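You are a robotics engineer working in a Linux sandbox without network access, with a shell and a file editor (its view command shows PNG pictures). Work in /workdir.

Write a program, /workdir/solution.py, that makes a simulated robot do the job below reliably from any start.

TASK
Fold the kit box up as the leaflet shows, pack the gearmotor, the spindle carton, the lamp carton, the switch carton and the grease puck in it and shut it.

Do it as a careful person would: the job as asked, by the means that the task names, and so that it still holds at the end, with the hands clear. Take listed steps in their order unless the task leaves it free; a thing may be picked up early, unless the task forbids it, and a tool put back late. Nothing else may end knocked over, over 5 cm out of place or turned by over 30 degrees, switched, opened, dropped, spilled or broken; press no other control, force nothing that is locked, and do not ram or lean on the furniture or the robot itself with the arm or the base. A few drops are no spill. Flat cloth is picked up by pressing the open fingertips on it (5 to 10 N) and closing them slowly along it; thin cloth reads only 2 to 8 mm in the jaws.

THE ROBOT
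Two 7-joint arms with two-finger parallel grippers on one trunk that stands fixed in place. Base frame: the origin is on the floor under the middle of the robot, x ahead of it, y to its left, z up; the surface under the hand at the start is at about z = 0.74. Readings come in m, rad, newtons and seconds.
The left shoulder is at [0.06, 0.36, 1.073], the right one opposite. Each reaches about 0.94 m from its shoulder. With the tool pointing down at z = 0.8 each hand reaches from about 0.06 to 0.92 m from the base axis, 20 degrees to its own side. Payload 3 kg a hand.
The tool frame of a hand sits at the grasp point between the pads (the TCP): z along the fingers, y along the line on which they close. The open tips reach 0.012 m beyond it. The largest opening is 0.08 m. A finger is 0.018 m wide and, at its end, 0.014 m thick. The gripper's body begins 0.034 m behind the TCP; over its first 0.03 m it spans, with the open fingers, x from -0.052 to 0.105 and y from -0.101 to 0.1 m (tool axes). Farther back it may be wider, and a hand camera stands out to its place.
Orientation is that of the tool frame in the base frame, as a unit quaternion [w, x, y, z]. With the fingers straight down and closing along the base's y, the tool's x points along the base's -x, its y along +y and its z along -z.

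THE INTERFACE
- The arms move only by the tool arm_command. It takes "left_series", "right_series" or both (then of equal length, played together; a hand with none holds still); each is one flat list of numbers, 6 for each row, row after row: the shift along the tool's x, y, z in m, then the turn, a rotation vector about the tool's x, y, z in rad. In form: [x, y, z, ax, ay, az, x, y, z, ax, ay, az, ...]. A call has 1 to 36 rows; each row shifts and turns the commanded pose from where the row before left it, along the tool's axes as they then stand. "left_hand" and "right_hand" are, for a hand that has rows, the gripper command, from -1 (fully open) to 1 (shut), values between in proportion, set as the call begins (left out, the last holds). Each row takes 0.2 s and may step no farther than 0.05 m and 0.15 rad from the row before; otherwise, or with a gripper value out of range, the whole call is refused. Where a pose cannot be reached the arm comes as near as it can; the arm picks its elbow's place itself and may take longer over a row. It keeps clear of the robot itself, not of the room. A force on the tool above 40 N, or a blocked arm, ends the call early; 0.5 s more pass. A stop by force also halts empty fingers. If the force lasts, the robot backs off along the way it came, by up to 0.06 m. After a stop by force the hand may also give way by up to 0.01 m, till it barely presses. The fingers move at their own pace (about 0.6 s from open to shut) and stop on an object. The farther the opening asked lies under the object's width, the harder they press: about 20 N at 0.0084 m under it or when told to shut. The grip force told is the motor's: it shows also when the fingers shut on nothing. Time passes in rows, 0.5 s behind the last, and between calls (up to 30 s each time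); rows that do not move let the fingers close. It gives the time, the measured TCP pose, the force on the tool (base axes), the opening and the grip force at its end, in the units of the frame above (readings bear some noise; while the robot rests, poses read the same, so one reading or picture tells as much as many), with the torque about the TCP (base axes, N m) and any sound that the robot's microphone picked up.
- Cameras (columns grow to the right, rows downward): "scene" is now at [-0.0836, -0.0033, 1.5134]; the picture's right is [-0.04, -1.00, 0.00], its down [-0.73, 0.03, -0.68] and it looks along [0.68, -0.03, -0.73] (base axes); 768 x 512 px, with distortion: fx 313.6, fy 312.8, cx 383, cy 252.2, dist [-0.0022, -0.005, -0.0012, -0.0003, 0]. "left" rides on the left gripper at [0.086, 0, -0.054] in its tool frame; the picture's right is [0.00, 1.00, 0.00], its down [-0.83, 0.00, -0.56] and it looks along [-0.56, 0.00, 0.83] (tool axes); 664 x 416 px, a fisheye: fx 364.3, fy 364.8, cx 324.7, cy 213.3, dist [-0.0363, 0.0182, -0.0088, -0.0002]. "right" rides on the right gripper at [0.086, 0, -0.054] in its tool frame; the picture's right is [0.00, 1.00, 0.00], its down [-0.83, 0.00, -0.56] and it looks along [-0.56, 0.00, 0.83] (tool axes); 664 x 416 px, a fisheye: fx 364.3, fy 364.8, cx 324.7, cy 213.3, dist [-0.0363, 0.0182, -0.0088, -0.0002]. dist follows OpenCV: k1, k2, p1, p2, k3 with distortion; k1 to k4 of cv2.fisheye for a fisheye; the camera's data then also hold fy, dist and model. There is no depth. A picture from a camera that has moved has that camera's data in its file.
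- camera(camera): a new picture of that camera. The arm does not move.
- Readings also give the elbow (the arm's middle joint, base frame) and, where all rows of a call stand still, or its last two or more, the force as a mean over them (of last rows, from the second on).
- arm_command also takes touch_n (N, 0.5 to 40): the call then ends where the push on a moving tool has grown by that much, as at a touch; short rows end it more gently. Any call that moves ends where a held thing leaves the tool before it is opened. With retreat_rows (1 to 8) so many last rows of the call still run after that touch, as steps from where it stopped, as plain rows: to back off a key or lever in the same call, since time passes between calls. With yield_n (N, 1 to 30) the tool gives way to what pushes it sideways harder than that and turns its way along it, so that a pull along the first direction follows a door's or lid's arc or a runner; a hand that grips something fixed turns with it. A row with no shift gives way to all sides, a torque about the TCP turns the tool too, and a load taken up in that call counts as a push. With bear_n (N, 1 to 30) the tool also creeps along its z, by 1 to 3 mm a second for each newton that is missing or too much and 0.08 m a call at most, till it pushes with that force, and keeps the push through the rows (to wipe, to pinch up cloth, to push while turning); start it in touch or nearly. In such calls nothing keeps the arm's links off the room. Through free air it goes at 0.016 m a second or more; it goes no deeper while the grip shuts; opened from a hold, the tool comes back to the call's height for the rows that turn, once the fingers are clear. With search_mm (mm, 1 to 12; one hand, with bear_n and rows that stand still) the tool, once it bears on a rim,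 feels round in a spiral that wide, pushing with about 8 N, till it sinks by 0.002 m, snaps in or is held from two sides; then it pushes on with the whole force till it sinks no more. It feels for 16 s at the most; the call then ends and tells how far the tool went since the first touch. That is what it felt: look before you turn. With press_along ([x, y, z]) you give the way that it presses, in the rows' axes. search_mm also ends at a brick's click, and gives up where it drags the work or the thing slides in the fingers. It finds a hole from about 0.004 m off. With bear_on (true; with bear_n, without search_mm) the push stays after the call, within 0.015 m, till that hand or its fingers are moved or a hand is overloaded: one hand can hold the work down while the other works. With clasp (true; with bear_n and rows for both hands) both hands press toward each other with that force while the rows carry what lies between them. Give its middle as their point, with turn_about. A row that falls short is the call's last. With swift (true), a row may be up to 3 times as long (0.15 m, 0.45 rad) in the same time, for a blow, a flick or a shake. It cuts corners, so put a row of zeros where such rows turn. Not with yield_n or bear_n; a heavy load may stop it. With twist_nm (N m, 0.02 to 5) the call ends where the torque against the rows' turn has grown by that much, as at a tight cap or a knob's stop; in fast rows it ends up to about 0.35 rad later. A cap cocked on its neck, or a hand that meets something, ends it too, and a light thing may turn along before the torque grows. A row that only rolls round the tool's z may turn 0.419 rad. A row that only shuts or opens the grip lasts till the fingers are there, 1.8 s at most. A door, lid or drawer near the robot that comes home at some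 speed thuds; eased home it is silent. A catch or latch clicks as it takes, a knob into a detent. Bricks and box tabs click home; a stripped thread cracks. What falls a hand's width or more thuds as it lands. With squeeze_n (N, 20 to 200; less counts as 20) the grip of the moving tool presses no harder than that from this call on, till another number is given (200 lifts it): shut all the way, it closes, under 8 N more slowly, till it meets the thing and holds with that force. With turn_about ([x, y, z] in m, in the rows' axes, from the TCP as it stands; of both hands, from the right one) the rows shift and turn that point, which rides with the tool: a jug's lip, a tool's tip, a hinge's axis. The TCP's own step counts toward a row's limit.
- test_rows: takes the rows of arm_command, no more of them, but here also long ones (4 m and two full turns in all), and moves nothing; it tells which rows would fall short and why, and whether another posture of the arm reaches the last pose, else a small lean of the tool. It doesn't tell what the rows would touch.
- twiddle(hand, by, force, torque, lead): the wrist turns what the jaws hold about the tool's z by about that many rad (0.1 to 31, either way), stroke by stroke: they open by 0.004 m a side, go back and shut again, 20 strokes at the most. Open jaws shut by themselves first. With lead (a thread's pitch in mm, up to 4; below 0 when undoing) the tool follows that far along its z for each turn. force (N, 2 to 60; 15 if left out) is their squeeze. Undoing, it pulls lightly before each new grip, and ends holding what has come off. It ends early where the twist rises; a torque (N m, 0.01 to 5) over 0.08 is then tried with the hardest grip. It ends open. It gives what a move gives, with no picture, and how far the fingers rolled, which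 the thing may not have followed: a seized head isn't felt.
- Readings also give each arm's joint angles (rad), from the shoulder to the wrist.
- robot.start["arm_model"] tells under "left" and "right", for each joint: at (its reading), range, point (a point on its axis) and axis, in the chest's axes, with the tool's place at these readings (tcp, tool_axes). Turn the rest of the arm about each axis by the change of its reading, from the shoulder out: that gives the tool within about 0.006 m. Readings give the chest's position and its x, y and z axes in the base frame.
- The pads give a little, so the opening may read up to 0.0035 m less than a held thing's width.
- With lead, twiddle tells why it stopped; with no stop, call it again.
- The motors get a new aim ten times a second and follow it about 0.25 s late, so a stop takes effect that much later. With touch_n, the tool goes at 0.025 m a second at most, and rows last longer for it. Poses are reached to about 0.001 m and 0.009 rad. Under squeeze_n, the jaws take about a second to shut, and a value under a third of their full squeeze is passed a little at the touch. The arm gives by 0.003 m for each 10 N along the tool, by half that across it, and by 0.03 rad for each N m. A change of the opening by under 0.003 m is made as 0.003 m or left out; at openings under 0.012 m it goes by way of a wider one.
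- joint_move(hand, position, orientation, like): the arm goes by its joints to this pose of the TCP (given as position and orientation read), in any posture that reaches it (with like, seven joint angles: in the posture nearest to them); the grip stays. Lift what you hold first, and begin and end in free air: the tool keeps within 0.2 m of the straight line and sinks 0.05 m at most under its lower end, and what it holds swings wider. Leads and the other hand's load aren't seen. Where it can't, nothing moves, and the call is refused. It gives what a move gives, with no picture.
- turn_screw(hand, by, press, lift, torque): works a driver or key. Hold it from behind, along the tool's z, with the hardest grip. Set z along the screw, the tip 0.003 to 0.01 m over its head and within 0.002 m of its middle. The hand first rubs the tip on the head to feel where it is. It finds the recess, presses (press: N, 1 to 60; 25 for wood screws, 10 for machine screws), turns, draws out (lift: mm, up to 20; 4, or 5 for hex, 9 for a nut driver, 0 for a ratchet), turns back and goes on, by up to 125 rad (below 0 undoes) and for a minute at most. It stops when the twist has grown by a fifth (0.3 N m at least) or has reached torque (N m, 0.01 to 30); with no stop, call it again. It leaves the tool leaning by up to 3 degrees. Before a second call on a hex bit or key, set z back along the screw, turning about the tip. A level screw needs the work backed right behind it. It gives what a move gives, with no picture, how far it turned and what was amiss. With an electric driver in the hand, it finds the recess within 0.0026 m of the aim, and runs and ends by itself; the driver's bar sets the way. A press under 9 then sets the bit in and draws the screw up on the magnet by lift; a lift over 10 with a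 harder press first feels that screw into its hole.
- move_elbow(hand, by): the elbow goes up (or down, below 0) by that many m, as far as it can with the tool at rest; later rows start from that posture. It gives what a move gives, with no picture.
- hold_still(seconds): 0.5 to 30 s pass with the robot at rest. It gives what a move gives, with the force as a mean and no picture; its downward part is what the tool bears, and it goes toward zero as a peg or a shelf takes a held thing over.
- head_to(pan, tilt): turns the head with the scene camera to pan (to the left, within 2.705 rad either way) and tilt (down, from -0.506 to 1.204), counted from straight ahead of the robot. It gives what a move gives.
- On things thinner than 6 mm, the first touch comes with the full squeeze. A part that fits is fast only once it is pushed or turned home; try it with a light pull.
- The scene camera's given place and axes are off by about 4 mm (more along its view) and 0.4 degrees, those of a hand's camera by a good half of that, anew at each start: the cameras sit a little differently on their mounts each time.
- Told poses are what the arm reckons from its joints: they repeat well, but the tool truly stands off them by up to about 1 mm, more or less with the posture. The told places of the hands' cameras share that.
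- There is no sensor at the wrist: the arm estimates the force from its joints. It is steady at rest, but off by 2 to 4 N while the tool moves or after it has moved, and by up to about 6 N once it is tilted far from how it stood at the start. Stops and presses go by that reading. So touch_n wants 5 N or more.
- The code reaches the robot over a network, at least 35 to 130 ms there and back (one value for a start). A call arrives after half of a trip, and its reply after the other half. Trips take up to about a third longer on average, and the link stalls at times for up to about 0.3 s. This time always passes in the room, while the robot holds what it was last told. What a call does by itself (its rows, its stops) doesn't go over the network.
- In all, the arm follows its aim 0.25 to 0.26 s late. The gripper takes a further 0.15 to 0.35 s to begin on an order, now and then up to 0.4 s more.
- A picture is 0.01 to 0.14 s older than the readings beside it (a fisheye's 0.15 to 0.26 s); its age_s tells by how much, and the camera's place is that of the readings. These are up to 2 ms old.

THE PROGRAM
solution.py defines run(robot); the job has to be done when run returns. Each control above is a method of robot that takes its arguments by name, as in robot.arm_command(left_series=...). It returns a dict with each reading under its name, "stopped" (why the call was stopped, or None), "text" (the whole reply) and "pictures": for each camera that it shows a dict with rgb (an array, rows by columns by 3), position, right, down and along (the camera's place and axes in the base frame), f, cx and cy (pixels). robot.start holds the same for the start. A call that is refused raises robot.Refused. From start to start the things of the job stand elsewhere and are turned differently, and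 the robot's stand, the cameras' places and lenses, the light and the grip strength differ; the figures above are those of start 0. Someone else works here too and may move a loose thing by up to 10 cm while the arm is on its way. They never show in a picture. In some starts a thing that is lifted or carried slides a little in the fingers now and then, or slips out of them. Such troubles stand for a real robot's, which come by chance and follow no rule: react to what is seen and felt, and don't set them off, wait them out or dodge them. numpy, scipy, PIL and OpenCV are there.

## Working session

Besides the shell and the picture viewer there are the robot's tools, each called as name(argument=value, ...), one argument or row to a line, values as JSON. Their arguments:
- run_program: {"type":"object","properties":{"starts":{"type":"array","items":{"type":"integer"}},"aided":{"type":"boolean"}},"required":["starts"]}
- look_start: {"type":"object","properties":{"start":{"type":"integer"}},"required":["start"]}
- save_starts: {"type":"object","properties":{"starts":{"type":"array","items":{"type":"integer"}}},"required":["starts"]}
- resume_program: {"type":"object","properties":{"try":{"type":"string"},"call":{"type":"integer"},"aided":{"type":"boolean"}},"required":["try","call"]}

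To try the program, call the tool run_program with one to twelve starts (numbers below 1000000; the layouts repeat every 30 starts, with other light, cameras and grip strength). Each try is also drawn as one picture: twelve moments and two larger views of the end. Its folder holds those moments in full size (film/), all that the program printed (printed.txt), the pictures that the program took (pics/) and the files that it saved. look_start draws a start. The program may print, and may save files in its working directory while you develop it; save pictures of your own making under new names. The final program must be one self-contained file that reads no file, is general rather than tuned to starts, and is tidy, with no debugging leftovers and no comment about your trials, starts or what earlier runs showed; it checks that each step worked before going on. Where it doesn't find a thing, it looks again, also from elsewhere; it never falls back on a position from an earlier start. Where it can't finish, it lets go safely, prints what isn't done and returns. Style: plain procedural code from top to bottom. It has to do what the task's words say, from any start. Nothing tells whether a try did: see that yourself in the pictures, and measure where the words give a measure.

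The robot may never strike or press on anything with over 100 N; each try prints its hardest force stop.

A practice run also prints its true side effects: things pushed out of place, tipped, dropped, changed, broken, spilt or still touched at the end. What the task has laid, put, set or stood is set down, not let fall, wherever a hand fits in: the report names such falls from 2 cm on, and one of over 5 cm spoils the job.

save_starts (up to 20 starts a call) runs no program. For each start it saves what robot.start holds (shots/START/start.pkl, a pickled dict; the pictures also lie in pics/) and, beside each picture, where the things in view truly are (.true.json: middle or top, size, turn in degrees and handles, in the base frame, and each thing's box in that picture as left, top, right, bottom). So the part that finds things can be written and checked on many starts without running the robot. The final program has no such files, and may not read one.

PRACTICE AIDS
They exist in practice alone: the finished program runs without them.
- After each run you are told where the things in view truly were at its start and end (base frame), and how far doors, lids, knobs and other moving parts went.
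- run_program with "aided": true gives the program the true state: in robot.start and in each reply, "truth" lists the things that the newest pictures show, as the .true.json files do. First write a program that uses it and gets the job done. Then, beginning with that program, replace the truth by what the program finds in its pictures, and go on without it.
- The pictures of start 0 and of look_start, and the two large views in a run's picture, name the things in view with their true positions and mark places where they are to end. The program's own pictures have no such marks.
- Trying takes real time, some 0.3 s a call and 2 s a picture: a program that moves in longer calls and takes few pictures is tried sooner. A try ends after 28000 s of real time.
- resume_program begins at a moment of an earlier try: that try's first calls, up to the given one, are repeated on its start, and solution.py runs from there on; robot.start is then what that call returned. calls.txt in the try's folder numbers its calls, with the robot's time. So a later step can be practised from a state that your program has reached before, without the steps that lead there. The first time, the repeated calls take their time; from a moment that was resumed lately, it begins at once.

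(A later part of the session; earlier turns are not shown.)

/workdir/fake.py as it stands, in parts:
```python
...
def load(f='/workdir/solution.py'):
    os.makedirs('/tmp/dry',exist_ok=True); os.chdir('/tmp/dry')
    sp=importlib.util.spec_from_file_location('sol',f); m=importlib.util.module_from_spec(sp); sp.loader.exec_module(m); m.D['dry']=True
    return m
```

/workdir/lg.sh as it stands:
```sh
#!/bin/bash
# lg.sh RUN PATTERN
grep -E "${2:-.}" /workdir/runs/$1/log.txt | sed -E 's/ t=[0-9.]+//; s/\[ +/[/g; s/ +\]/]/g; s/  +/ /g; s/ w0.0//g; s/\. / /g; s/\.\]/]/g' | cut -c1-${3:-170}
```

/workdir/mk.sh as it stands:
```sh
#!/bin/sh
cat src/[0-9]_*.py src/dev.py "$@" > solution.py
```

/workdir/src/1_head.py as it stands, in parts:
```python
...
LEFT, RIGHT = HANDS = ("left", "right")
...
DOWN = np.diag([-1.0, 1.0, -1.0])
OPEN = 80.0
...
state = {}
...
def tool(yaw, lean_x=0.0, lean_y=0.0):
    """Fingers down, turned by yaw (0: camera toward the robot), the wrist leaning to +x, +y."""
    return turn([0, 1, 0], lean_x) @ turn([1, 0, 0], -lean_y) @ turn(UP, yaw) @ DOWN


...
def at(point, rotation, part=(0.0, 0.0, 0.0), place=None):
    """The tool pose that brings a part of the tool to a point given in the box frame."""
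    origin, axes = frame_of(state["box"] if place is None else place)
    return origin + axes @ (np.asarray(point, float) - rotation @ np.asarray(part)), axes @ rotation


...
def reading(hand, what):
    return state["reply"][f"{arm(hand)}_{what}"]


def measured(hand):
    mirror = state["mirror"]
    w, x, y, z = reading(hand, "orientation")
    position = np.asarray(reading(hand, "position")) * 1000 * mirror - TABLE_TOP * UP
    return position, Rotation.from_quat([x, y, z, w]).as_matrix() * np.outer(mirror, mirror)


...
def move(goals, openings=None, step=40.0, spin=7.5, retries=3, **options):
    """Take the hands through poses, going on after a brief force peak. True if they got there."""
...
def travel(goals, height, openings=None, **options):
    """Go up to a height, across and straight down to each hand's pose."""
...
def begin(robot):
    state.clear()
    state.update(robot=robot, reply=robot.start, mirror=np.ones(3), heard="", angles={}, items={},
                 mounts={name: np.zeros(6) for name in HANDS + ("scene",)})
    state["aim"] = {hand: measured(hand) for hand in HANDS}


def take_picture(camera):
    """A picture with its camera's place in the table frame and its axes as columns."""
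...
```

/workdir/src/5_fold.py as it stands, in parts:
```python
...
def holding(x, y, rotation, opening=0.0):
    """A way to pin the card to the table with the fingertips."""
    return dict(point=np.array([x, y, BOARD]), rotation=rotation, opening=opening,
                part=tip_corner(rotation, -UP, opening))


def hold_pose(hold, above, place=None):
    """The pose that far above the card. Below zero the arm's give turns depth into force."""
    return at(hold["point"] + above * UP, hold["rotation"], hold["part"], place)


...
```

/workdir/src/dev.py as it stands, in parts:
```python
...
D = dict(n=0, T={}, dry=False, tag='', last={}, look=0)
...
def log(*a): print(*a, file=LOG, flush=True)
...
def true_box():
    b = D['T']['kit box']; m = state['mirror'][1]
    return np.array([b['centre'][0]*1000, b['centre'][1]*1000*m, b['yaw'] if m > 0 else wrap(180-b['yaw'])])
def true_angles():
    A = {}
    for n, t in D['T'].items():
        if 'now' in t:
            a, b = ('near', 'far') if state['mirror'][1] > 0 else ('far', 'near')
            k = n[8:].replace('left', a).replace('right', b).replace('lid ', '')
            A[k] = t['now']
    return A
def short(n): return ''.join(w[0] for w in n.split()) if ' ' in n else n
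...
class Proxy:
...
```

```bash
cd /workdir && ./lg.sh 056_start16 "^\[(19[0-9]|20[0-9]|21[0-9]|22[01])\]" 300; ./lg.sh 056_start1 "BOX|STOP|TRUE" 200 | head -40; ./lg.sh 055_start4 "roll_front|press_tabs" 200
```

```text
[190] raise_front_wall:938 r:[4.5 -212.2 17.3] F[1 -17 8] w19.9 
[191] raise_front_wall:949 r:[-0.6 -212.3 26.8] F[4 -7 2] w20.4 
[192] raise_front_wall:951 r:[-2 -211.7 25.9] F[0 -11 1] w20.2 
[193] raise_front_wall:952 r:[0.4 -150.1 81.9] F[2 -3 1] w20.2 
[194] raise_front_wall:953 r:[0.1 -215.3 44.7] F[2 0 0] w20.2 
[195] let_go:794 l:[0.7 4.2 37.1] F[1 -1 1] 
[196] inspect:1119 l:[3.7 356.1 235.6] F[2 -1 0] r:[-12.4 -154.5 235.1] F[1 -1 2] w20.2 
[197] inspect:1119 l:[3.9 355.8 235.8] F[2 -1 0] w79.8 r:[-12.3 -154.8 235] F[2 -1 1] w80.0 
[198] inspect:1119 joint_move l:[4 356 235.6] F[3 -2 0] w79.8 q[-0.07 -0.37 -0.04 2.73 -0.02 0.78 -1.67] from [0.13 -0.38 -0.26 2.73 -0.13 0.79 -1.58] 
[199] inspect:1119 joint_move r:[-12.6 -153.3 235.6] F[1 0 -1] w80.0 q[0.58 -0.14 0.01 2.5 0 0.78 -0.98] from [-1.33 0.4 1.92 2.48 -0.5 0.86 -0.62] 
[200] pic scene TRUE fs=81 iw=4 wt=15 fw=22
[203] roll_front_wall:974 l:[-7.9 165.3 21.2] F[-1 0 -1] w79.8 r:[-0.1 -232.6 27] F[1 -1 2] w44.1 
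[204] roll_front_wall:975 l:[-7.9 165.1 15.5] F[-8 4 26] w79.6 
[205] roll_front_wall:976 r:[-0.7 -137.5 96.4] F[4 -2 0] w43.9 
[206] roll_front_wall:977 r:[-0.3 -98.6 55.7] F[-2 4 11] w44.5 
[207] roll_front_wall:978 r:[1 -96.4 57.2] F[2 0 4] w44.1 STOP stopped in row 4 (right hand): the force on the tool passed its limit at 48 N (the readings are from 
[208] roll_front_wall:978 l:[-6.7 164.8 15.4] F[-7 2 30] w79.6 r:[-0.7 -98.1 21] F[2 2 3] w44.1 
[209] roll_front_wall:979 r:[-1.5 -92.1 19.3] F[4 4 0] w26.9 
[210] roll_front_wall:980 l:[-7.7 165.3 18.8] F[-1 0 0] w79.8 r:[-0.6 -97.8 19.2] F[3 1 1] w27.1 g4 
[211] roll_front_wall:981 r:[-0.1 -98.8 19.7] F[2 0 2] w19.5 g36 
[212] press_tabs_home:988 r:[0.3 -99.5 17.5] F[-6 -8 33] w18.9 g34 
[213] press_tabs_home:989 r:[0.4 -99.5 17.5] F[1 -3 18] w18.7 g33 
[214] press_tabs_home:990 r:[0.2 -99.6 18.4] F[1 2 2] w29.8 
[215] press_tabs_home:991 r:[0.5 -99.1 16.6] F[-3 -4 30] w30.4 g4 
[216] press_tabs_home:992 r:[-0.3 -99.5 87.8] F[2 0 0] w29.8 STOP stopped in row 5 (right hand): the held thing left the tool; the commanded pose is now the measured 
[217] roll_front_wall:983 l:[-8.7 164.6 95.7] F[0 1 -1] w79.8 
[218] inspect:1119 l:[3.8 355.2 235.5] F[0 0 0] w79.8 r:[-13.8 -154 234.5] F[2 -2 2] w31.5 g7 
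[219] inspect:1119 l:[3.8 355.1 235.5] F[0 0 0] w79.8 r:[-13.5 -154.4 234.7] F[3 0 0] w79.8 heard: thud
[220] inspect:1119 joint_move r:[-13.2 -154.3 235.4] F[4 -1 -1] w79.8 q[0.69 -0.14 -0.1 2.5 -0.02 0.78 -0.97] from [1.19 -0.17 -0.6 2.5 -0.13 0.78 -0.88] heard: thud
[221] pic scene TRUE lid=5 bw=5 fs=89 iw=68 wt=75 nfe=89 fw=86 ffe=89 ns=89
[33] set_down:715 r:[-239.3 -268.3 20.4] F[0 0 1] w40.9 g12 STOP stopped in row 3 (left hand): the force on the tool changed by as much as was asked; the commanded p 
[52] slide_box:1142 l:[-2.1 275.7 17.5] F[1 0 2] w9.9 r:[-9.1 -56.7 17.6] F[0 -1 1] STOP stopped in row 3 (right hand): the force on the tool passed its limit at 40 N (the readings are from 
[53] slide_box:1142 l:[4.4 278.1 16.7] F[0 -1 4] r:[-9.6 -57.2 16.5] F[1 -1 2] STOP stopped in row 3 (right hand): the force on the tool passed its limit at 40 N (the readings are from 
[54] slide_box:1142 l:[44.1 272.7 16.7] F[0 0 4] r:[-27.7 -54.1 16.7] F[1 0 1] STOP stopped in row 8 (right hand): the force on the tool passed its limit at 40 N (the readings are from 
[55] slide_box:1142 l:[64.4 267.9 16.4] F[1 0 3] r:[-36.1 -52.6 16.5] F[0 0 0] STOP stopped in row 6 (right hand): the force on the tool passed its limit at 40 N (the readings are from 
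BOX [572.35 -74.36 13.61] true [572 -73 13] quality 1.00
BOX [565.29 -104.9 5.2] true [565 -103 5] quality 1.00
BOX [560.68 -108.73 1.83] true [560 -107 2] quality 1.00
[121] pic scene TRUE fbe=-14 fs=84 ffe=-14
BOX [558.21 -110.04 0.89] true [559 -109 1] quality 0.99
[140] pic scene TRUE ns=81 nfe=-7 nbe=-7
BOX [563 -109.79 0.21] true [564 -108 0] quality 0.93
[149] sweep_ear:899 l:[-63.6 109.7 39.3] F[1 2 2] STOP stopped in row 19 (left hand): the force on the tool passed its limit at 40 N (the readings are from 
[159] pic scene TRUE fbe=85 ns=69 nbe=88 fs=76
BOX [567.58 -114.87 -0.27] true [568 -113 0] quality 0.94
BOX [556.68 -100.97 0.26] true [557 -100 0] quality 0.94
[198] pic scene TRUE ns=82 nfe=88 fs=84 ffe=85
BOX [559.05 -100.88 0.49] true [560 -99 1] quality 0.92
[219] pic scene TRUE fw=22 wt=12
BOX [559.88 -100.18 0.67] true [561 -99 1] quality 0.92
[242] pic scene TRUE lid=5 fw=49 iw=46 wt=54 bw=5
BOX [462.61 -260.33 84.66] true [464 -254 85] quality 0.44
[248] pic left TRUE bw=-4
[267] pic left TRUE lid=-5
[269] set_down:715 r:[-174.3 44.9 21.2] F[1 0 0] w40.9 g12 STOP stopped in row 3 (left hand): the force on the tool changed by as much as was asked; the commanded p 
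[273] slide_box:1140 l:[-8.6 177.1 204.9] F[2 0 2] r:[-6.3 -58.5 203.4] F[0 -1 -1] STOP stopped in row 31 (left hand): the arm was blocked (arm near the other arm); the commanded pose is n 
[274] slide_box:1140 l:[-7 178.4 184.5] F[-1 -1 1] r:[-6.1 -58 185.5] F[0 0 -1] STOP stopped in row 5 (left hand): the arm was blocked (arm near the other arm); the commanded pose is no 
[275] slide_box:1140 l:[-7 178.2 182.1] F[0 0 1] r:[-7 -57.5 182] F[0 0 -1] STOP stopped in row 3 (left hand): the arm was blocked (arm near the other arm); the commanded pose is no 
[276] slide_box:1140 l:[-7.1 177.6 180.4] F[0 0 0] r:[-7.2 -57.5 180.4] F[0 -1 -2] STOP stopped in row 3 (left hand): the arm was blocked (arm near the other arm); the commanded pose is no 
[277] slide_box:1141 l:[-7.2 178.3 175.7] F[1 0 1] r:[-7 -57.3 175.6] F[-1 1 -2] STOP stopped in row 4 (left hand): the arm was blocked (arm near the other arm); the commanded pose is no 
[278] slide_box:1141 l:[-7.2 177.9 175.3] F[0 2 1] r:[-6.9 -57.4 175.3] F[-1 1 -2] STOP stopped in row 3 (left hand): the arm was blocked (arm near the other arm); the commanded pose is no 
[279] slide_box:1141 l:[-7.5 178 174.9] F[0 0 1] r:[-6.8 -57.5 174.8] F[-2 0 -2] STOP stopped in row 3 (left hand): the arm was blocked (arm near the other arm); the commanded pose is no 
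[280] slide_box:1141 l:[-7.5 178.1 172.2] F[0 0 1] r:[-6.9 -57.7 172.6] F[-1 -2 0] STOP stopped in row 4 (left hand): the arm was blocked (arm near the other arm); the commanded pose is no 
[281] slide_box:1142 l:[57.6 119.8 23.8] F[0 0 4] r:[-54 -85.2 21.1] F[1 3 4] STOP stopped in row 26 (right hand): the force on the tool passed its limit at 44 N (the readings are fro 
[282] slide_box:1142 l:[59.2 117.7 24.4] F[-4 0 4] w0.6 r:[-53.7 -86.1 21.4] F[1 2 4] STOP stopped in row 4 (right hand): the force on the tool passed its limit at 43 N (the readings are from 
[283] slide_box:1142 l:[59.8 115.4 24.7] F[-4 0 6] w0.9 r:[-54 -86.4 21.3] F[1 2 6] STOP stopped in row 4 (right hand): the force on the tool passed its limit at 46 N (the readings are from 
[284] slide_box:1142 l:[61.7 111.6 25.4] F[-1 -1 2] w0.3 r:[-61.3 -85.5 20.2] F[-1 -5 1] STOP stopped in row 5 (right hand): the force on the tool passed its limit at 43 N (the readings are from 
[294] pic scene TRUE lid=-21 ns=80 fw=39 bw=3 fs=70
BOX [571.74 -154.64 73.38] true [571 -152 74] quality 0.60
[308] pic scene TRUE flap=-2 lid=-2 ns=82 fw=31 bw=2
[213] roll_front_wall:974 l:[0.5 165 21.9] F[0 0 0] w79.9 r:[-0.1 -232.1 27.3] F[2 1 1] w43.9 
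[214] roll_front_wall:975 l:[1 164.5 15.2] F[-6 4 17] w79.5 
[215] roll_front_wall:976 r:[-0.5 -138 96.3] F[3 -2 0] w43.9 
[216] roll_front_wall:977 r:[-0.4 -100.2 53.5] F[0 2 10] w44.2 
[217] roll_front_wall:978 r:[0.2 -97.2 23] F[1 3 5] w44.2 
[218] roll_front_wall:979 r:[0.1 -92.3 21.8] F[2 1 1] w25.1 g5 
[219] roll_front_wall:980 l:[0.3 165.3 19.5] F[0 0 -2] w79.9 r:[0.1 -96.6 21.7] F[0 0 3] w25.1 g5 
[220] roll_front_wall:981 r:[0.3 -98 20.9] F[2 1 1] w8.9 g40 
[221] press_tabs_home:988 r:[0.6 -97.8 20.5] F[-8 -3 34] w8.9 g40 
[222] press_tabs_home:989 r:[0.7 -97.7 20.4] F[-3 -2 20] w8.9 g40 
[223] press_tabs_home:990 r:[0.6 -97.6 20.3] F[1 0 2] w30.0 
[224] press_tabs_home:991 r:[1.5 -96.4 16.5] F[-4 -1 23] w30.0 heard: click, click
[225] press_tabs_home:992 r:[-0.3 -98.6 90.1] F[0 0 1] w30.0 
[226] roll_front_wall:983 l:[0.7 164.8 96.3] F[0 -1 -1] w79.9 
```

View /workdir/runs/056_start16/film.png

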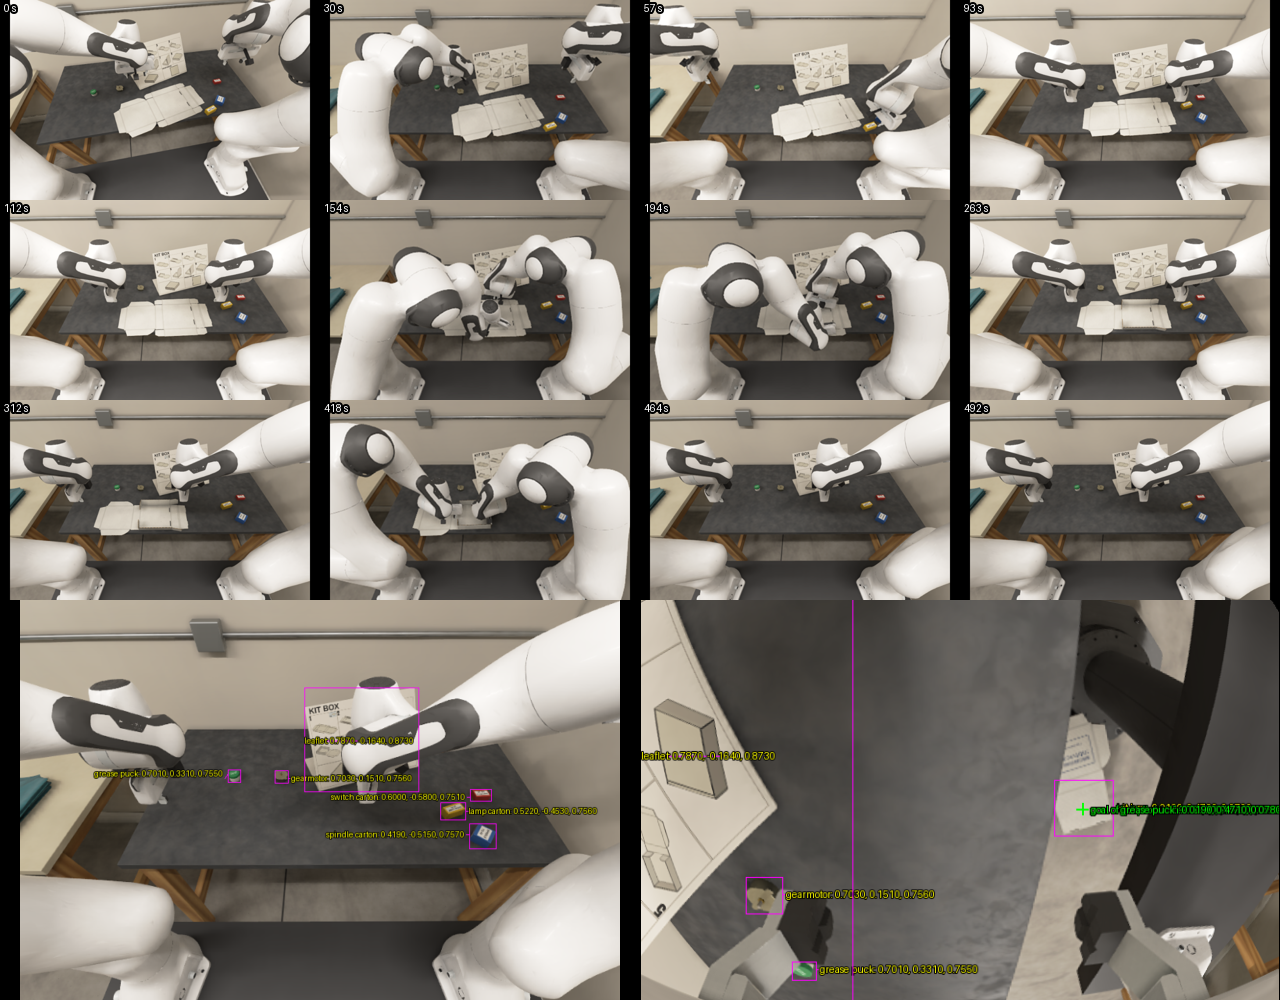

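```bash
cd /workdir
cat >> src/dev.py <<'E'
def resume(robot, blob):
    import base64, zlib
    robot = Proxy(robot); begin(robot); d = pickle.loads(zlib.decompress(base64.b64decode(blob)))
    state.update(d['state']); D['T'] = {**d['known'], **D['T']}; D['last'] = true_angles()
    state['aim'] = {h: measured(h) for h in HANDS}
def peek(cam='scene'):
    take_picture(cam); log('   box', true_box(), {short(a): round(v) for a, v in true_angles().items() if abs(v) > 3})
E
cat > blob.py <<'E'
import sys,pickle,zlib,base64
d=pickle.load(open(f'runs/{sys.argv[1]}/p{sys.argv[2]}.pkl','rb'))
print("BLOB=%r"%base64.b64encode(zlib.compress(pickle.dumps(dict(state=d['state'],known=d['known'])))).decode())
E
python3 blob.py 056_start1 221 > x3.py; wc -c x3.py
cat >> x3.py <<'E'
def run(robot):
    resume(robot, BLOB)
    hold = holding(0, 165, tool(0, 5), OPEN)
    state['aim'] = {LEFT: hold_pose(hold, -9), RIGHT: at([0, -92, 21], tool(0))}
    peek()
    move({RIGHT: at([0, -94, 23], tool(0))}, {RIGHT: 0}); peek()
    for y in range(-96, -113, -2):
        move({RIGHT: at([0, y, 23], tool(0)), LEFT: hold_pose(hold, -9)}); peek()
        if reading(RIGHT, 'width') < 0.011: break
E
./mk.sh x3.py; grep -n "^22[5-9]" runs/056_start1/calls.txt | cut -c1-150
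```

```text
9628 x3.py
225:225 426.8 s arm_command
226:226 428.6 s arm_command
227:227 429.9 s arm_command
228:228 431.3 s arm_command
229:229 432.6 s arm_command
```

resume_program(
  try="runs/056_start1",
  call=227,
  aided=true,
)

```text
start 1: the program ran to its end; ended at 434 s after 7 calls; force stops 5, the hardest at 40 N; side effects: kit box front is still touched; kit box inner is still touched; kit box back is still touched; kit box lid is still touched; picture: runs/057_start1/film.png
truly, at the start (base frame, m): kit box middle [0.57, 0.065, 0.741], turned 155.0 degrees; gearmotor middle [0.682, 0.39, 0.756], turned 165.0 degrees; kit box inside top [0.57, 0.063, 0.743], turned 155.0 degrees; spindle carton middle [0.436, -0.456, 0.757], turned 104.0 degrees; lamp carton middle [0.637, -0.529, 0.756], turned -74.0 degrees; switch carton middle [0.665, -0.318, 0.751], turned -136.0 degrees; grease puck middle [0.468, 0.345, 0.755], turned 71.0 degrees; kit box left lid wing middle [0.566, -0.208, 0.741], turned to 0.0 degrees (shut 90.0, open 0.0); kit box lid flap middle [0.418, -0.264, 0.741], turned to 0.0 degrees (shut 90.0, open 0.0); kit box left back ear middle [0.627, -0.1, 0.741], turned to 0.0 degrees (shut 90.0, open 0.0); kit box lid middle [0.467, -0.159, 0.741], turned to 0.0 degrees (shut 90.0, open 0.0); kit box right side middle [0.461, 0.115, 0.741], turned to 0.0 degrees (shut 90.0, open 0.0); kit box right front ear middle [0.514, 0.231, 0.741], turned to -0.0 degrees (shut 90.0, open 0.0); leaflet middle [0.857, -0.091, 0.873], turned -97.0 degrees; kit box front wall middle [0.623, 0.179, 0.741], turned to -0.0 degrees (shut 90.0, open 0.0); kit box right back ear middle [0.408, 0.001, 0.741], turned to 0.0 degrees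 (shut 90.0, open 0.0)
truly, at the end (base frame, m): kit box middle [0.562, 0.1, 0.742], turned 179.0 degrees; gearmotor middle [0.681, 0.408, 0.756], turned 165.0 degrees; kit box inside top [0.562, 0.099, 0.743], turned 179.0 degrees; spindle carton middle [0.436, -0.456, 0.757], turned 104.0 degrees; lamp carton middle [0.637, -0.529, 0.756], turned -74.0 degrees; switch carton middle [0.729, -0.397, 0.751], turned -136.0 degrees; grease puck middle [0.466, 0.411, 0.755], turned 71.0 degrees; kit box front wall middle [0.564, 0.202, 0.767], turned to 89.9 degrees (shut 90.0, open 0.0); kit box inner wall middle [0.564, 0.196, 0.769], turned to 109.4 degrees (shut 90.0, open 0.0); kit box wall top middle [0.564, 0.199, 0.792], turned to 70.7 degrees (shut 90.0, open 0.0); kit box back wall middle [0.561, -0.025, 0.741], turned to 0.2 degrees (shut 90.0, open 0.0); kit box right front ear middle [0.496, 0.2, 0.767], turned to 89.6 degrees (shut 90.0, open 0.0); kit box left front ear middle [0.632, 0.198, 0.767], turned to 89.6 degrees (shut 90.0, open 0.0); kit box lid middle [0.559, -0.146, 0.741], turned to 0.0 degrees (shut 90.0, open 0.0); kit box right back ear middle [0.491, 0.002, 0.766], turned to 88.0 degrees (shut 90.0, open 0.0); kit box left back ear middle [0.631, -0.001, 0.766], turned to 85.0 degrees (shut 90.0, open 0.0)
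truly, parts that move: kit box left lid wing turns from 90 (shut) to 0 (open) degrees: 0 at the start, 0 to 0.3 on the way, 0.3 at the end; kit box lid flap turns from 90 (shut) to 0 (open) degrees: 0 at the start, 0 to 0.4 on the way, 0.3 at the end; kit box left back ear turns from 90 (shut) to 0 (open) degrees: 0 at the start, -33.5 to 167.8 on the way, 85 at the end; kit box lid turns from 90 (shut) to 0 (open) degrees: 0 at the start, 0 to 0 on the way, 0 at the end; kit box right side turns from 90 (shut) to 0 (open) degrees: 0 at the start, 0 to 143.9 on the way, 81.8 at the end; kit box right front ear turns from 90 (shut) to 0 (open) degrees: -0 at the start, -21.4 to 171.7 on the way, 89.6 at the end; kit box front wall turns from 90 (shut) to 0 (open) degrees: -0 at the start, -0 to 89.9 on the way, 89.9 at the end; kit box right back ear turns from 90 (shut) to 0 (open) degrees: 0 at the start, -21.3 to 172 on the way, 88 at the end
```

```bash
cd /workdir && ./lg.sh 057_start1 . 200
```

```text
 box [562 -100 1] {'fbe': 85, 'ns': 82, 'nfe': 90, 'fw': 89, 'nbe': 88, 'iw': 62, 'wt': 97, 'fs': 84, 'ffe': 90}
[2] run:1299 r:[0.1 -93 23.6] F[-1 3 1] w19.4 g20 
[3] pic scene TRUE iw=84 wt=82
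 box [562 -100 1] {'fbe': 85, 'ns': 82, 'nfe': 90, 'fw': 89, 'nbe': 88, 'iw': 84, 'wt': 82, 'fs': 84, 'ffe': 90}
[4] run:1301 l:[-6.3 164.5 15.3] F[-2 1 16] w80.0 r:[0.5 -96.3 24.3] F[-2 3 2] w12.2 g20 
[5] pic scene TRUE iw=107 wt=70
 box [562 -100 1] {'fbe': 85, 'ns': 82, 'nfe': 90, 'fw': 90, 'nbe': 88, 'iw': 107, 'wt': 70, 'fs': 84, 'ffe': 90}
[6] run:1301 l:[-6.2 164.3 15.3] F[-4 1 19] w80.0 r:[0.6 -98 23.5] F[3 2 0] w9.0 g20 
[7] pic scene TRUE iw=109
 box [562 -100 1] {'fbe': 85, 'ns': 82, 'nfe': 90, 'fw': 90, 'nbe': 88, 'iw': 109, 'wt': 71, 'fs': 84, 'ffe': 90}
```

```bash
cd /workdir && for s in 5 14 16; do echo == $s; ./lg.sh 056_start$s "BOX|slide_box:114[123]" 150 | head -24; done
```

```text
== 5
[30] slide_box:1141 l:[-7.2 277.5 16.3] F[-3 0 10] r:[-6.8 -57.3 16.3] F[-5 -2 10] 
[31] slide_box:1142 l:[-44 219.7 16] F[-1 6 14] r:[-135.3 -102.6 16.2] F[-1 5 9] 
[32] slide_box:1143 l:[-46 218.3 24.5] F[-1 -1 1] r:[-136.2 -103.3 25.3] F[0 0 0] 
BOX [629.62 -97.07 8.38] true [629 -97 8] quality 0.99
[40] slide_box:1141 l:[-6.9 277.1 16.4] F[-4 1 8] r:[-7.4 -57.5 16.7] F[-2 -1 8] 
[41] slide_box:1142 l:[-9 270.9 16.5] F[-2 8 9] r:[-59.1 -61.2 16.6] F[-2 2 11] 
[42] slide_box:1143 l:[-11.5 268.9 25.2] F[1 -1 -2] r:[-60.1 -62.5 25.9] F[0 0 1] 
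BOX [611.57 -107.58 5.02] true [611 -108 5] quality 0.98
[49] slide_box:1141 l:[-7.1 277.5 16.4] F[-2 1 9] r:[-7.3 -57 16.3] F[-4 -1 8] 
[50] slide_box:1142 l:[-7 277.9 16.3] F[-2 3 11] r:[-36.1 -55.8 16.4] F[1 2 7] 
[51] slide_box:1143 l:[-7.7 276.2 25.6] F[1 -2 -2] r:[-37.1 -57.1 26.4] F[-1 0 1] 
BOX [601.17 -109.62 2.86] true [600 -110 3] quality 0.98
[58] slide_box:1141 l:[-7.6 277.2 16.3] F[-2 2 8] r:[-7.9 -57.4 16.2] F[-3 -1 8] 
[59] slide_box:1142 l:[-6.7 277 16.3] F[1 2 7] r:[-22.9 -57.2 16.5] F[3 -1 6] 
[60] slide_box:1143 l:[-7.9 277.7 25.9] F[1 1 -1] r:[-25.2 -55.9 25.9] F[0 0 0] 
BOX [595.69 -110.22 1.63] true [595 -110 2] quality 0.98
== 14
[67] slide_box:1141 l:[-6.9 216.9 16.3] F[-6 5 14] r:[-7.8 -57.7 15.8] F[-2 1 7] 
[68] slide_box:1142 l:[51.8 213.3 17.1] F[-5 -1 6] r:[-53.5 -38.8 16.4] F[0 1 0] STOP stopped in row 10 (left hand): the force on the tool passed its 
[69] slide_box:1142 l:[104.7 163.9 16.6] F[-2 0 6] r:[-110.8 -7 16.4] F[-1 0 2] STOP stopped in row 14 (left hand): the force on the tool passed its l
[70] slide_box:1142 l:[68.8 134.8 16.5] F[-4 7 14] w0.4 r:[-146.6 -35 16] F[-2 6 8] 
[71] slide_box:1143 l:[66.2 134.6 24.9] F[-2 1 0] r:[-149.4 -36.2 24] F[-1 1 -3] 
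BOX [631.85 -93.59 17.41] true [631 -90 18] quality 0.98
[81] slide_box:1141 l:[-7.2 277.5 16.2] F[-5 2 8] r:[-7 -56.9 16.2] F[-3 -1 8] 
[82] slide_box:1142 l:[32.4 265.5 16.1] F[-2 5 11] r:[-69.3 -54.8 16] F[-2 5 8] 
[83] slide_box:1143 l:[30.4 264.1 24.8] F[-2 -1 2] r:[-70.4 -55.8 25.2] F[-1 0 -3] 
BOX [614.2 -107.99 6.86] true [614 -104 7] quality 0.98
[90] slide_box:1141 l:[-7.7 276.8 16.3] F[-8 2 12] r:[-7.8 -57.2 16] F[-4 0 9] 
[91] slide_box:1142 l:[-0.1 277.4 16.3] F[-8 5 8] r:[-37.7 -53.9 16.1] F[5 1 5] 
[92] slide_box:1143 l:[0.1 277.3 25.5] F[-2 -1 0] r:[-40.3 -54.2 25.3] F[-1 3 -3] 
BOX [603.4 -109.31 3.13] true [603 -106 3] quality 0.99
[99] slide_box:1141 l:[-8.3 276.7 16.4] F[-7 0 11] r:[-9 -56.6 16.1] F[-2 0 9] 
[100] slide_box:1142 l:[-7.5 276.9 16.3] F[-5 2 9] r:[-23.8 -55.6 16] F[6 1 5] 
[101] slide_box:1143 l:[-8.3 276.8 26.4] F[-2 0 0] r:[-26.8 -55.5 25.5] F[0 2 -3] 
BOX [597.78 -109.9 1.77] true [597 -106 2] quality 0.98
== 16
[51] slide_box:1141 l:[-6.9 276.8 16.3] F[-2 2 10] r:[-6.7 -56.1 16] F[-3 -1 10] 
[52] slide_box:1142 l:[27.8 295.4 17.1] F[0 0 7] r:[-49 -29.2 17.1] F[-4 -9 24] w6.9 STOP stopped in row 11 (right hand): the force on the tool passed
[53] slide_box:1142 l:[27.8 296.5 16.6] F[-1 2 3] r:[-47.9 -27.9 16.5] F[4 1 3] STOP stopped in row 3 (right hand): the force on the tool passed its l
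[54] slide_box:1142 l:[34.1 321.3 16.8] F[-1 2 1] r:[-43.9 -3.1 16.7] F[1 0 1] STOP stopped in row 6 (right hand): the force on the tool passed its li
[55] slide_box:1142 l:[38.9 343.8 16.6] F[0 -4 2] r:[-36.4 19.7 16.7] F[2 -1 2] STOP stopped in row 6 (right hand): the force on the tool passed its l
[56] slide_box:1143 l:[43.1 365.4 25.3] F[0 -1 -1] r:[-34.6 38.2 24.9] F[2 -1 -1] 
BOX [458.06 -142.94 4.24] true [458 -143 4] quality 0.98
[64] slide_box:1141 l:[-7.1 277.1 16.3] F[-2 1 10] r:[-6.9 -58.3 15.9] F[0 -1 8] 
[65] slide_box:1142 l:[-5.2 296.3 17.2] F[1 0 3] r:[-30.2 -35.1 18.2] F[3 0 0] w0.2 STOP stopped in row 12 (right hand): the force on the tool passed 
[66] slide_box:1142 l:[-4.1 308.7 16.1] F[0 -7 12] r:[-28.6 -26 16.2] F[-2 -5 17] w0.4 
[67] slide_box:1143 l:[-5.5 312.2 24.8] F[-1 1 1] r:[-30.1 -24.5 23.3] F[2 -1 0] 
BOX [450.64 -117.88 2.38] true [450 -118 2] quality 0.98
[74] slide_box:1141 l:[-8 276.9 16.2] F[-1 0 10] r:[-7 -59 16] F[-4 -2 16] 
[75] slide_box:1142 l:[-8.4 280.6 17] F[0 -1 2] r:[-20.2 -53.8 17.4] F[2 3 1] w9.7 STOP stopped in row 11 (right hand): the force on the tool passed i
[76] slide_box:1142 l:[-7.6 283.4 16.4] F[-4 -6 12] r:[-21.5 -51.3 16.1] F[2 -4 15] w0.2 
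[77] slide_box:1143 l:[-8.5 286.1 24.4] F[0 1 0] r:[-22.8 -50.2 23.9] F[2 0 -1] 
BOX [444.4 -110.96 1.14] true [444 -111 1] quality 0.98
BOX [441.63 -111 0.81] true [442 -112 1] quality 1.00
BOX [444.57 -110.27 0.3] true [445 -112 0] quality 0.97
BOX [445.44 -110.34 0.21] true [446 -112 0] quality 0.99
[144] slide_box:1141 l:[-7.8 277.1 16.3] F[-4 2 10] r:[-7.6 -57.4 16.2] F[-1 -2 11] 
[145] slide_box:1142 l:[-12.4 284.2 17.5] F[0 1 -1] r:[-12.9 -50.4 17.4] F[2 -2 -2] STOP stopped in row 9 (right hand): the force on the tool passed i
[146] slide_box:1142 l:[-13.7 330.8 16.5] F[-1 -2 4] r:[-14.7 -2.6 16.7] F[1 2 2] STOP stopped in row 8 (right hand): the force on the tool passed its
[147] slide_box:1142 l:[-13.4 340.7 16.8] F[-1 0 2] r:[-15.3 8.6 16.7] F[1 -1 1] STOP stopped in row 4 (right hand): the force on the tool passed its 
```

```bash
cd /workdir && for s in 4 5 16 1; do echo == $s; ./lg.sh 055_start$s "BOX|slide_box" 130 | grep -E "BOX|F\[[-0-9]+ [-0-9]+ ([5-9]|[1-3][0-9])\]|STOP" | head -9; done
```

```text
== 4
BOX [567.31 -110.1 2.39] true [568 -112 2] quality 1.00
BOX [568.06 -111.92 2.48] true [569 -112 2] quality 1.00
BOX [565.28 -114.05 1.61] true [566 -114 2] quality 0.98
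BOX [570.15 -112.59 0.59] true [571 -113 1] quality 0.95
BOX [571.26 -112.84 0.57] true [572 -113 1] quality 0.96
BOX [570.4 -112.2 0.55] true [571 -112 1] quality 0.96
BOX [572.39 -110.89 0.32] true [573 -111 0] quality 0.94
BOX [569.38 -110.54 0.6] true [570 -110 1] quality 0.93
BOX [570.13 -110.25 0.72] true [571 -110 1] quality 0.94
== 5
BOX [583.41 -114.24 1.06] true [629 -84 13] quality 0.10
BOX [587.56 -112.07 0.49] true [637 -82 13] quality 0.11
BOX [589.85 -112.39 1.03] true [638 -83 13] quality 0.10
BOX [591.82 -115.16 1.41] true [638 -83 13] quality 0.11
BOX [594.2 -118.37 1.81] true [638 -83 13] quality 0.12
== 16
BOX [435.27 -115.61 0.67] true [461 -146 11] quality 0.12
BOX [435.78 -116.79 0.48] true [461 -146 11] quality 0.12
BOX [434.57 -118.23 0.68] true [460 -147 11] quality 0.11
BOX [435.02 -118.8 0.46] true [460 -147 11] quality 0.11
== 1
BOX [552.84 -114.1 2.39] true [574 -85 23] quality 0.07
BOX [551.55 -112.13 1.62] true [575 -82 23] quality 0.07
BOX [551.78 -112.85 1.95] true [576 -82 23] quality 0.06
BOX [554.14 -113.55 2.77] true [576 -83 23] quality 0.07
BOX [552.94 -111.64 1.14] true [577 -81 22] quality 0.07
BOX [554.47 -112.39 1.85] true [578 -82 22] quality 0.07
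```

```bash
cd /workdir && ./lg.sh 055_start5 "." 150 | grep -v pic | sed -n '14,40p'; python3 - <<'E'
import pickle,numpy as np
L=pickle.load(open('/tmp/lay.pkl','rb'))
print(type(L), (L[0] if isinstance(L,list) else list(L.items())[0]).keys() if isinstance((L[0] if isinstance(L,list) else None),dict) else type(L[0]))
E
cat d5.py
```

```text
[26] bring_to:1141 l:[-93.8 31.9 16.4] F[-2 2 1] w80.0 STOP stopped in row 24 (left hand): the force on the tool passed its limit at 40 N (the reading
[27] bring_to:1141 l:[-97.7 24.9 16.2] F[-1 6 11] w79.9 r:[-328.6 -311 350] F[0 1 2] w80.0 
[28] let_go:794 l:[-7.4 75 35.9] F[-1 0 -1] w80.0 
[29] inspect:1119 l:[-1 340.1 235.4] F[0 0 2] w80.0 r:[0.4 -169.4 235.4] F[-1 0 1] w80.0 
[30] inspect:1119 l:[-0.9 339.6 235.2] F[0 0 2] w80.0 r:[0.4 -169.5 235.4] F[-1 0 0] w80.0 
[31] inspect:1119 joint_move l:[0 340.1 234.5] F[0 0 1] w80.0 q[0.21 0.1 0.04 2.2 -0.01 0.84 -1.32] from [-0.06 0.11 0.31 2.21 -0.05 0.84 -1.3] 
BOX [583.41 -114.24 1.06] true [629 -84 13] quality 0.10
[35] calibrate:1152 l:[9.8 343.8 234.9] F[1 0 0] w80.0 r:[1.1 -165.2 235.7] F[0 -1 0] w80.0 
[36] calibrate:1152 l:[9.8 343.9 235] F[1 0 0] w80.0 r:[1 -165.4 235.6] F[0 -1 0] w80.0 
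[39] calibrate:1152 l:[9.9 343.7 235.3] F[0 2 0] w80.0 r:[0.7 -165.5 235.3] F[0 0 1] w80.0 
[40] calibrate:1152 l:[9.9 343.9 235.3] F[0 2 0] w80.0 r:[0.7 -165.6 235.3] F[0 0 1] w80.0 
[44] park:661 r:[-130.7 -304 350.7] F[0 0 1] w80.0 
[45] bring_to:1138 l:[-6.6 74.7 86.3] F[-2 0 1] w80.0 
[46] bring_to:1139 l:[-6.5 74.4 22.5] F[0 0 0] w80.0 
[47] bring_to:1140 l:[-5.7 74.1 16.5] F[-5 3 13] w80.0 
[48] bring_to:1141 l:[2.3 75.3 16.5] F[-5 -5 12] w79.4 
[49] let_go:794 l:[-6.6 74.7 36.1] F[-1 0 -2] w80.0 
[50] inspect:1119 l:[-0.1 339.7 234.3] F[0 -1 0] w80.0 r:[-0.4 -168.6 236.1] F[-1 0 0] w80.0 
[51] inspect:1119 l:[-0.1 339.7 234.2] F[0 -1 0] w80.0 r:[-0.4 -169 236.2] F[-1 0 0] w80.0 
BOX [587.56 -112.07 0.49] true [637 -82 13] quality 0.11
[55] fold_panel:824 l:[-48.9 23 22.7] F[-1 0 0] r:[156.8 -3.9 24.7] F[0 -1 1] 
[56] fold_panel:825 l:[-48.6 22.8 17.1] F[-5 4 21] r:[156.6 -3.7 18] F[-3 1 7] 
[57] fold_panel:827 r:[147.2 -4.6 18.5] F[1 -1 3] 
[58] fold_panel:829 r:[140.4 -4.2 18.4] F[0 0 3] 
[59] fold_panel:841 r:[124.5 -4.2 54.5] F[0 0 1] 
[60] fold_panel:844 r:[142.1 -2.6 23] F[0 0 1] 
[61] fold_panel:856 r:[54.1 -2.1 30.2] F[1 0 1] 
<class 'dict'> <class 'dict'>
"""whole job on the dry robot: python3 d5.py STARTS VERBOSE"""
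import sys; from fake import *
import cv2; from PIL import Image
m=load(); L=pickle.load(open('/tmp/lay.pkl','rb')); st=m.state
REST={'far side':84,'near side':84,'far back ear':89,'near back ear':89,'far front ear':89,'near front ear':89,'front wall':90,'wall top':90,'inner wall':90,'far wing':98,'near wing':98,'flap':63,'back wall':27,'lid':2}
HID={'gearmotor':0}
def job(s,v):
    R=Fake(s,v); R.tag=lambda:m.D['tag']; d=L[s]; T=d['T']; mir=1 if m.cos(T['kit box']['yaw'])>0 else -1; W={}; ev=[]
    for n in m.PARTS:
        t=T[n]; W[n]=np.array([t['centre'][0]*1e3,t['centre'][1]*1e3*mir,t['yaw']*mir])
    W0=dict(W); rep=R.reply
    def reply(text=''):
        r=rep(text)
        for h in H: r[h+'_gripper_force']=10
        if 'name' in m.D and R.w[m.arm(m.D['hand'])]<m.D['w']: r[m.arm(m.D['hand'])+'_width']=(m.D['w']-1.5)/1000
        return r
    R.reply=reply
    def find_box():
        m.rest_at({h:m.parked(h) for h in H},300)
        st['mirror']=np.array([1.,mir,1]); st['aim']={h:m.measured(h) for h in H}
        fl=(lambda a:a) if mir>0 else (lambda a:a[:,::-1])
        b=T['kit box']; st.update(edge=d['edge'],table=fl(d['table']),fixtures=fl(d['fix']).copy(),box=np.array([b['centre'][0]*1e3,b['centre'][1]*1e3*mir,b['yaw'] if mir>0 else m.wrap(180-b['yaw'])])); m.D['b0']=st['box']
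    def find_part(n,p): st['items'][n]=W[n],m.PARTS[n][0]; return True
    def measure_box(p,hinges):
        for h in hinges: st['angles'][h]=REST[h] if not(h=='front wall' and len(hinges)==1) else 22
    def grasps(n,level):
        g=G(n,level)
        if g: m.D.update(name=n,hand=g[0][1],w=g[0][3])
        return g
    def set_down(n,goal):
        g=st['grip']; Rr=goal[1]@g['pose'][1].T; old=W[n]; W[n]=np.r_[goal[0][:2],old[2]+np.degrees(np.arctan2(Rr[1,0],Rr[0,0]))]
        lean=np.degrees(np.arccos(min(1,-goal[1][2,2])))
        ev.append(f"{n[:3]}{g['hand'][0].upper()}{'' if lean<1 else '/%.0f'%lean}"+('' if abs(goal[0][2]-g['pose'][0][2])>1 else '>%.0f'%np.linalg.norm(W[n][:2]-old[:2]))); 
        if abs(goal[0][2]-g['pose'][0][2])<1: m.D.setdefault('moves',[]).append((n,old,W[n]))
        return SD(n,goal)
    m.D['moves']=[]; m.D.pop('name',0)
    m.find_box=find_box; m.find_part=find_part; m.measure_box=measure_box; m.calibrate=lambda:0; m.lay_out=lambda p:p; m.grasps=grasps; m.set_down=set_down
    m.real_run(m.Proxy(R))
    o=R.out; c=np.min([a[2] for a in o],0); e=max(a[3] for a in o)*1e3; Q=np.array(R.Q)
    box=st['box']; st['box']=m.D['b0']; st['angles']={}; main,front=m.choose_stations(); sweep=m.work_room(m.drag_way(main)+[front],[]); gap=m.distance_to(st['fixtures'])[sweep].min()
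    print(s,'x0 %d st %d,%d gap %d'%(st['edge'],main[0],front[1],gap),'aa%d ha%d hh%d tab%d lim%d'%tuple(c[:5]),'ERR%d'%e if e>1 else '','n',R.n,'t',int(R.t),' '.join(ev),flush=True)
    im=np.zeros(sweep.shape+(3,),np.uint8); im[st['table']]=60; im[m.work_room([],[main])]+=30; im[sweep]+=30; im[st['fixtures']]=(200,60,60)
    for n in W0: im[m.drawn([m.hull(m.solid(n,W0[n],m.PARTS[n][0]))])]=(80,160,255)
    for n,a,b in m.D['moves']: im[m.drawn([m.hull(m.solid(n,b,m.PARTS[n][0]))])]=(255,220,60); cv2.line(im,*[tuple(int(k) for k in m.cells(p)) for p in (a,b)],(255,255,255))
    return im[::-1,::-1][70:,30:-30][::2,::2]
G=m.grasps; SD=m.set_down
ims=[job(s,int(sys.argv[2])) for s in eval(sys.argv[1])]
while len(ims)%5: ims.append(ims[0]*0)
Image.fromarray(np.vstack([np.hstack(ims[i:i+5]) for i in range(0,len(ims),5)])).save('/workdir/v/'+(sys.argv[3] if len(sys.argv)>3 else 'a')+'.png')
```

```bash
cd /workdir && ./lg.sh 055_start4 "calibrate|BOX|fold_panel:824" 130 | head -12; ls runs/055_start4/*.pkl | sed 's/.*\/p//; s/.pkl//' | sort -n | tr '\n' ' '
```

```text
BOX [567.31 -110.1 2.39] true [568 -112 2] quality 1.00
[73] calibrate:1152 l:[11.7 340.1 235.1] F[0 2 -1] w79.9 r:[-9.9 -170.2 235.4] F[1 3 1] w79.9 
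[74] calibrate:1152 l:[11.7 340.2 235.1] F[0 2 -1] w79.9 r:[-10 -170.3 235.1] F[1 3 1] w79.9 
[77] calibrate:1152 l:[12 339.6 235.2] F[0 1 -1] w79.9 r:[-10 -170 235.2] F[0 -1 0] w79.9 
[78] calibrate:1152 l:[12 339.7 235.2] F[0 1 -1] w79.9 r:[-10 -170.1 235.3] F[0 0 0] w79.9 
BOX [568.06 -111.92 2.48] true [569 -112 2] quality 1.00
[93] fold_panel:824 l:[-48.8 24.1 23.2] F[1 -1 -1] r:[156.1 -4.8 24.4] F[1 2 1] 
BOX [565.28 -114.05 1.61] true [566 -114 2] quality 0.98
[109] fold_panel:824 l:[-156.3 7.1 23.5] F[-1 1 -2] r:[46.9 -8.9 26.7] F[1 0 0] 
BOX [570.15 -112.59 0.59] true [571 -113 1] quality 0.95
BOX [571.26 -112.84 0.57] true [572 -113 1] quality 0.96
BOX [570.4 -112.2 0.55] true [571 -112 1] quality 0.96
6 7 8 9 11 14 17 22 25 28 31 36 38 41 44 49 52 55 61 70 71 72 75 76 79 80 81 90 91 92 106 107 108 129 130 131 145 146 147 156 157 158 179 180 181 193 194 195 210 211 212 229 230 231 249 250 251 261 262 263 276 277 278 295 296 297 307 308 309 318 319 320 329 330 331 341 342 343 
```

```bash
cd /workdir && python3 blob.py 055_start4 92 > x3.py; cat >> x3.py <<'E'
def run(robot):
    resume(robot, BLOB)
    take_picture('scene'); state['box'] = true_box()
    def drag(d, lean, opening, depth, step):
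        a = state['box'].copy(); b = a + d; holds = {}
        for h, y in ((LEFT, 270), (RIGHT, -70)):
            v = at([0, y, 0], DOWN, place=b)[0] - at([0, y, 0], DOWN)[0]; v = v / np.linalg.norm(v) * lean
            holds[h] = holding(0, y, tool(0, v[0], v[1]), opening)
        travel({h: hold_pose(k, 6) for h, k in holds.items()}, 30, {h: opening for h in HANDS})
        move({h: hold_pose(k, -depth) for h, k in holds.items()}, step=3); n = D['n']
        move({h: hold_pose(k, -depth, b) for h, k in holds.items()}, step=step); n = D['n'] - n
        move({h: hold_pose(k, 8, b) for h, k in holds.items()}, step=5)
        take_picture('scene'); state['box'] = true_box()
        log('DRAG', d, 'lean', lean, 'open', opening, 'depth', depth, 'step', step, '->', state['box'] - a, 'calls', n)
    for lean, opening, depth, step in ((8, 0, 5, 10), (-8, 0, 5, 10), (8, 12, 5, 10), (0, 12, 5, 10), (20, 12, 5, 10), (8, 12, 3, 10), (8, 12, 5, 4), (8, 12, 5, 25), (20, 12, 9, 10)):
        for d in ([-40, 0, 0], [40, 0, 0]): drag(np.array(d), lean, opening, depth, step)
        e = np.array([568, -112, 0]) - state['box']
    for lean in (8, -8):
        for d in ([0, 40, 0], [0, -40, 0], [0, 0, 10], [0, 0, -10]): drag(np.array(d), lean, 12, 5, 10)
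E
./mk.sh x3.py
```

```text
(no output)
```

resume_program(
  try="runs/055_start4",
  call=92,
  aided=true,
)

```text
start 4: the program ran to its end; ended at 371 s after 175 calls; force stops 52, the hardest at 40 N; side effects: none; picture: runs/058_start4/film.png
truly, at the start (base frame, m): kit box middle [0.568, -0.111, 0.741], turned 3.0 degrees; gearmotor middle [0.458, 0.394, 0.756], turned -148.0 degrees; kit box inside top [0.568, -0.11, 0.743], turned 3.0 degrees; spindle carton middle [0.526, -0.386, 0.757], turned -97.0 degrees; lamp carton middle [0.575, -0.473, 0.756], turned -122.0 degrees; switch carton middle [0.801, -0.406, 0.751], turned 125.0 degrees; grease puck middle [0.662, 0.34, 0.755], turned 50.0 degrees; kit box left front ear middle [0.453, -0.244, 0.741], turned to -0.0 degrees (shut 90.0, open 0.0); kit box inner wall middle [0.576, -0.291, 0.741], turned to 0.0 degrees (shut 90.0, open 0.0); kit box wall top middle [0.575, -0.264, 0.741], turned to 0.0 degrees (shut 90.0, open 0.0); kit box front wall middle [0.574, -0.237, 0.741], turned to -0.0 degrees (shut 90.0, open 0.0); kit box left back ear middle [0.441, 0.008, 0.741], turned to 0.0 degrees (shut 90.0, open 0.0); kit box left lid wing middle [0.445, 0.133, 0.741], turned to 0.0 degrees (shut 90.0, open 0.0); kit box left side middle [0.447, -0.117, 0.741], turned to 0.0 degrees (shut 90.0, open 0.0); kit box back wall middle [0.562, 0.014, 0.741], turned to -0.0 degrees (shut 90.0, open 0.0); kit box lid middle [0.556, 0.135, 0.741], turned to 0.0 degrees (shut 90.0, open 0.0)
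truly, at the end (base frame, m): kit box middle [0.557, -0.12, 0.742], turned -6.0 degrees; gearmotor middle [0.457, 0.434, 0.756], turned -148.0 degrees; kit box inside top [0.558, -0.118, 0.743], turned -6.0 degrees; spindle carton middle [0.48, -0.411, 0.757], turned -97.0 degrees; lamp carton middle [0.576, -0.509, 0.756], turned -122.0 degrees; switch carton middle [0.801, -0.406, 0.751], turned 125.0 degrees; grease puck middle [0.741, 0.339, 0.755], turned 50.0 degrees; kit box lid middle [0.583, 0.125, 0.741], turned to 0.0 degrees (shut 90.0, open 0.0); kit box front wall middle [0.545, -0.245, 0.742], turned to 0.1 degrees (shut 90.0, open 0.0); kit box right lid wing middle [0.693, 0.117, 0.742], turned to 0.7 degrees (shut 90.0, open 0.0); kit box wall top middle [0.542, -0.273, 0.742], turned to 0.0 degrees (shut 90.0, open 0.0); kit box lid flap middle [0.594, 0.24, 0.742], turned to 0.9 degrees (shut 90.0, open 0.0); kit box left side middle [0.437, -0.108, 0.742], turned to 0.4 degrees (shut 90.0, open 0.0); kit box back wall middle [0.57, 0.005, 0.742], turned to -0.0 degrees (shut 90.0, open 0.0); kit box left lid wing middle [0.473, 0.139, 0.742], turned to 0.8 degrees (shut 90.0, open 0.0); kit box inner wall middle [0.539, -0.299, 0.742], turned to 0.0 degrees (shut 90.0, open 0.0)
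truly, parts that move: kit box left front ear turns from 90 (shut) to 0 (open) degrees: -0 at the start, -0 to 0.3 on the way, 0.3 at the end; kit box inner wall turns from 90 (shut) to 0 (open) degrees: 0 at the start, 0 to 0 on the way, 0 at the end; kit box wall top turns from 90 (shut) to 0 (open) degrees: 0 at the start, 0 to 0 on the way, 0 at the end; kit box front wall turns from 90 (shut) to 0 (open) degrees: -0 at the start, -0 to 0.2 on the way, 0.1 at the end; kit box left back ear turns from 90 (shut) to 0 (open) degrees: 0 at the start, 0 to 0 on the way, 0 at the end; kit box left lid wing turns from 90 (shut) to 0 (open) degrees: 0 at the start, 0 to 0.8 on the way, 0.8 at the end; kit box left side turns from 90 (shut) to 0 (open) degrees: 0 at the start, 0 to 0.5 on the way, 0.4 at the end; kit box back wall turns from 90 (shut) to 0 (open) degrees: -0 at the start, -0 to -0 on the way, -0 at the end
```

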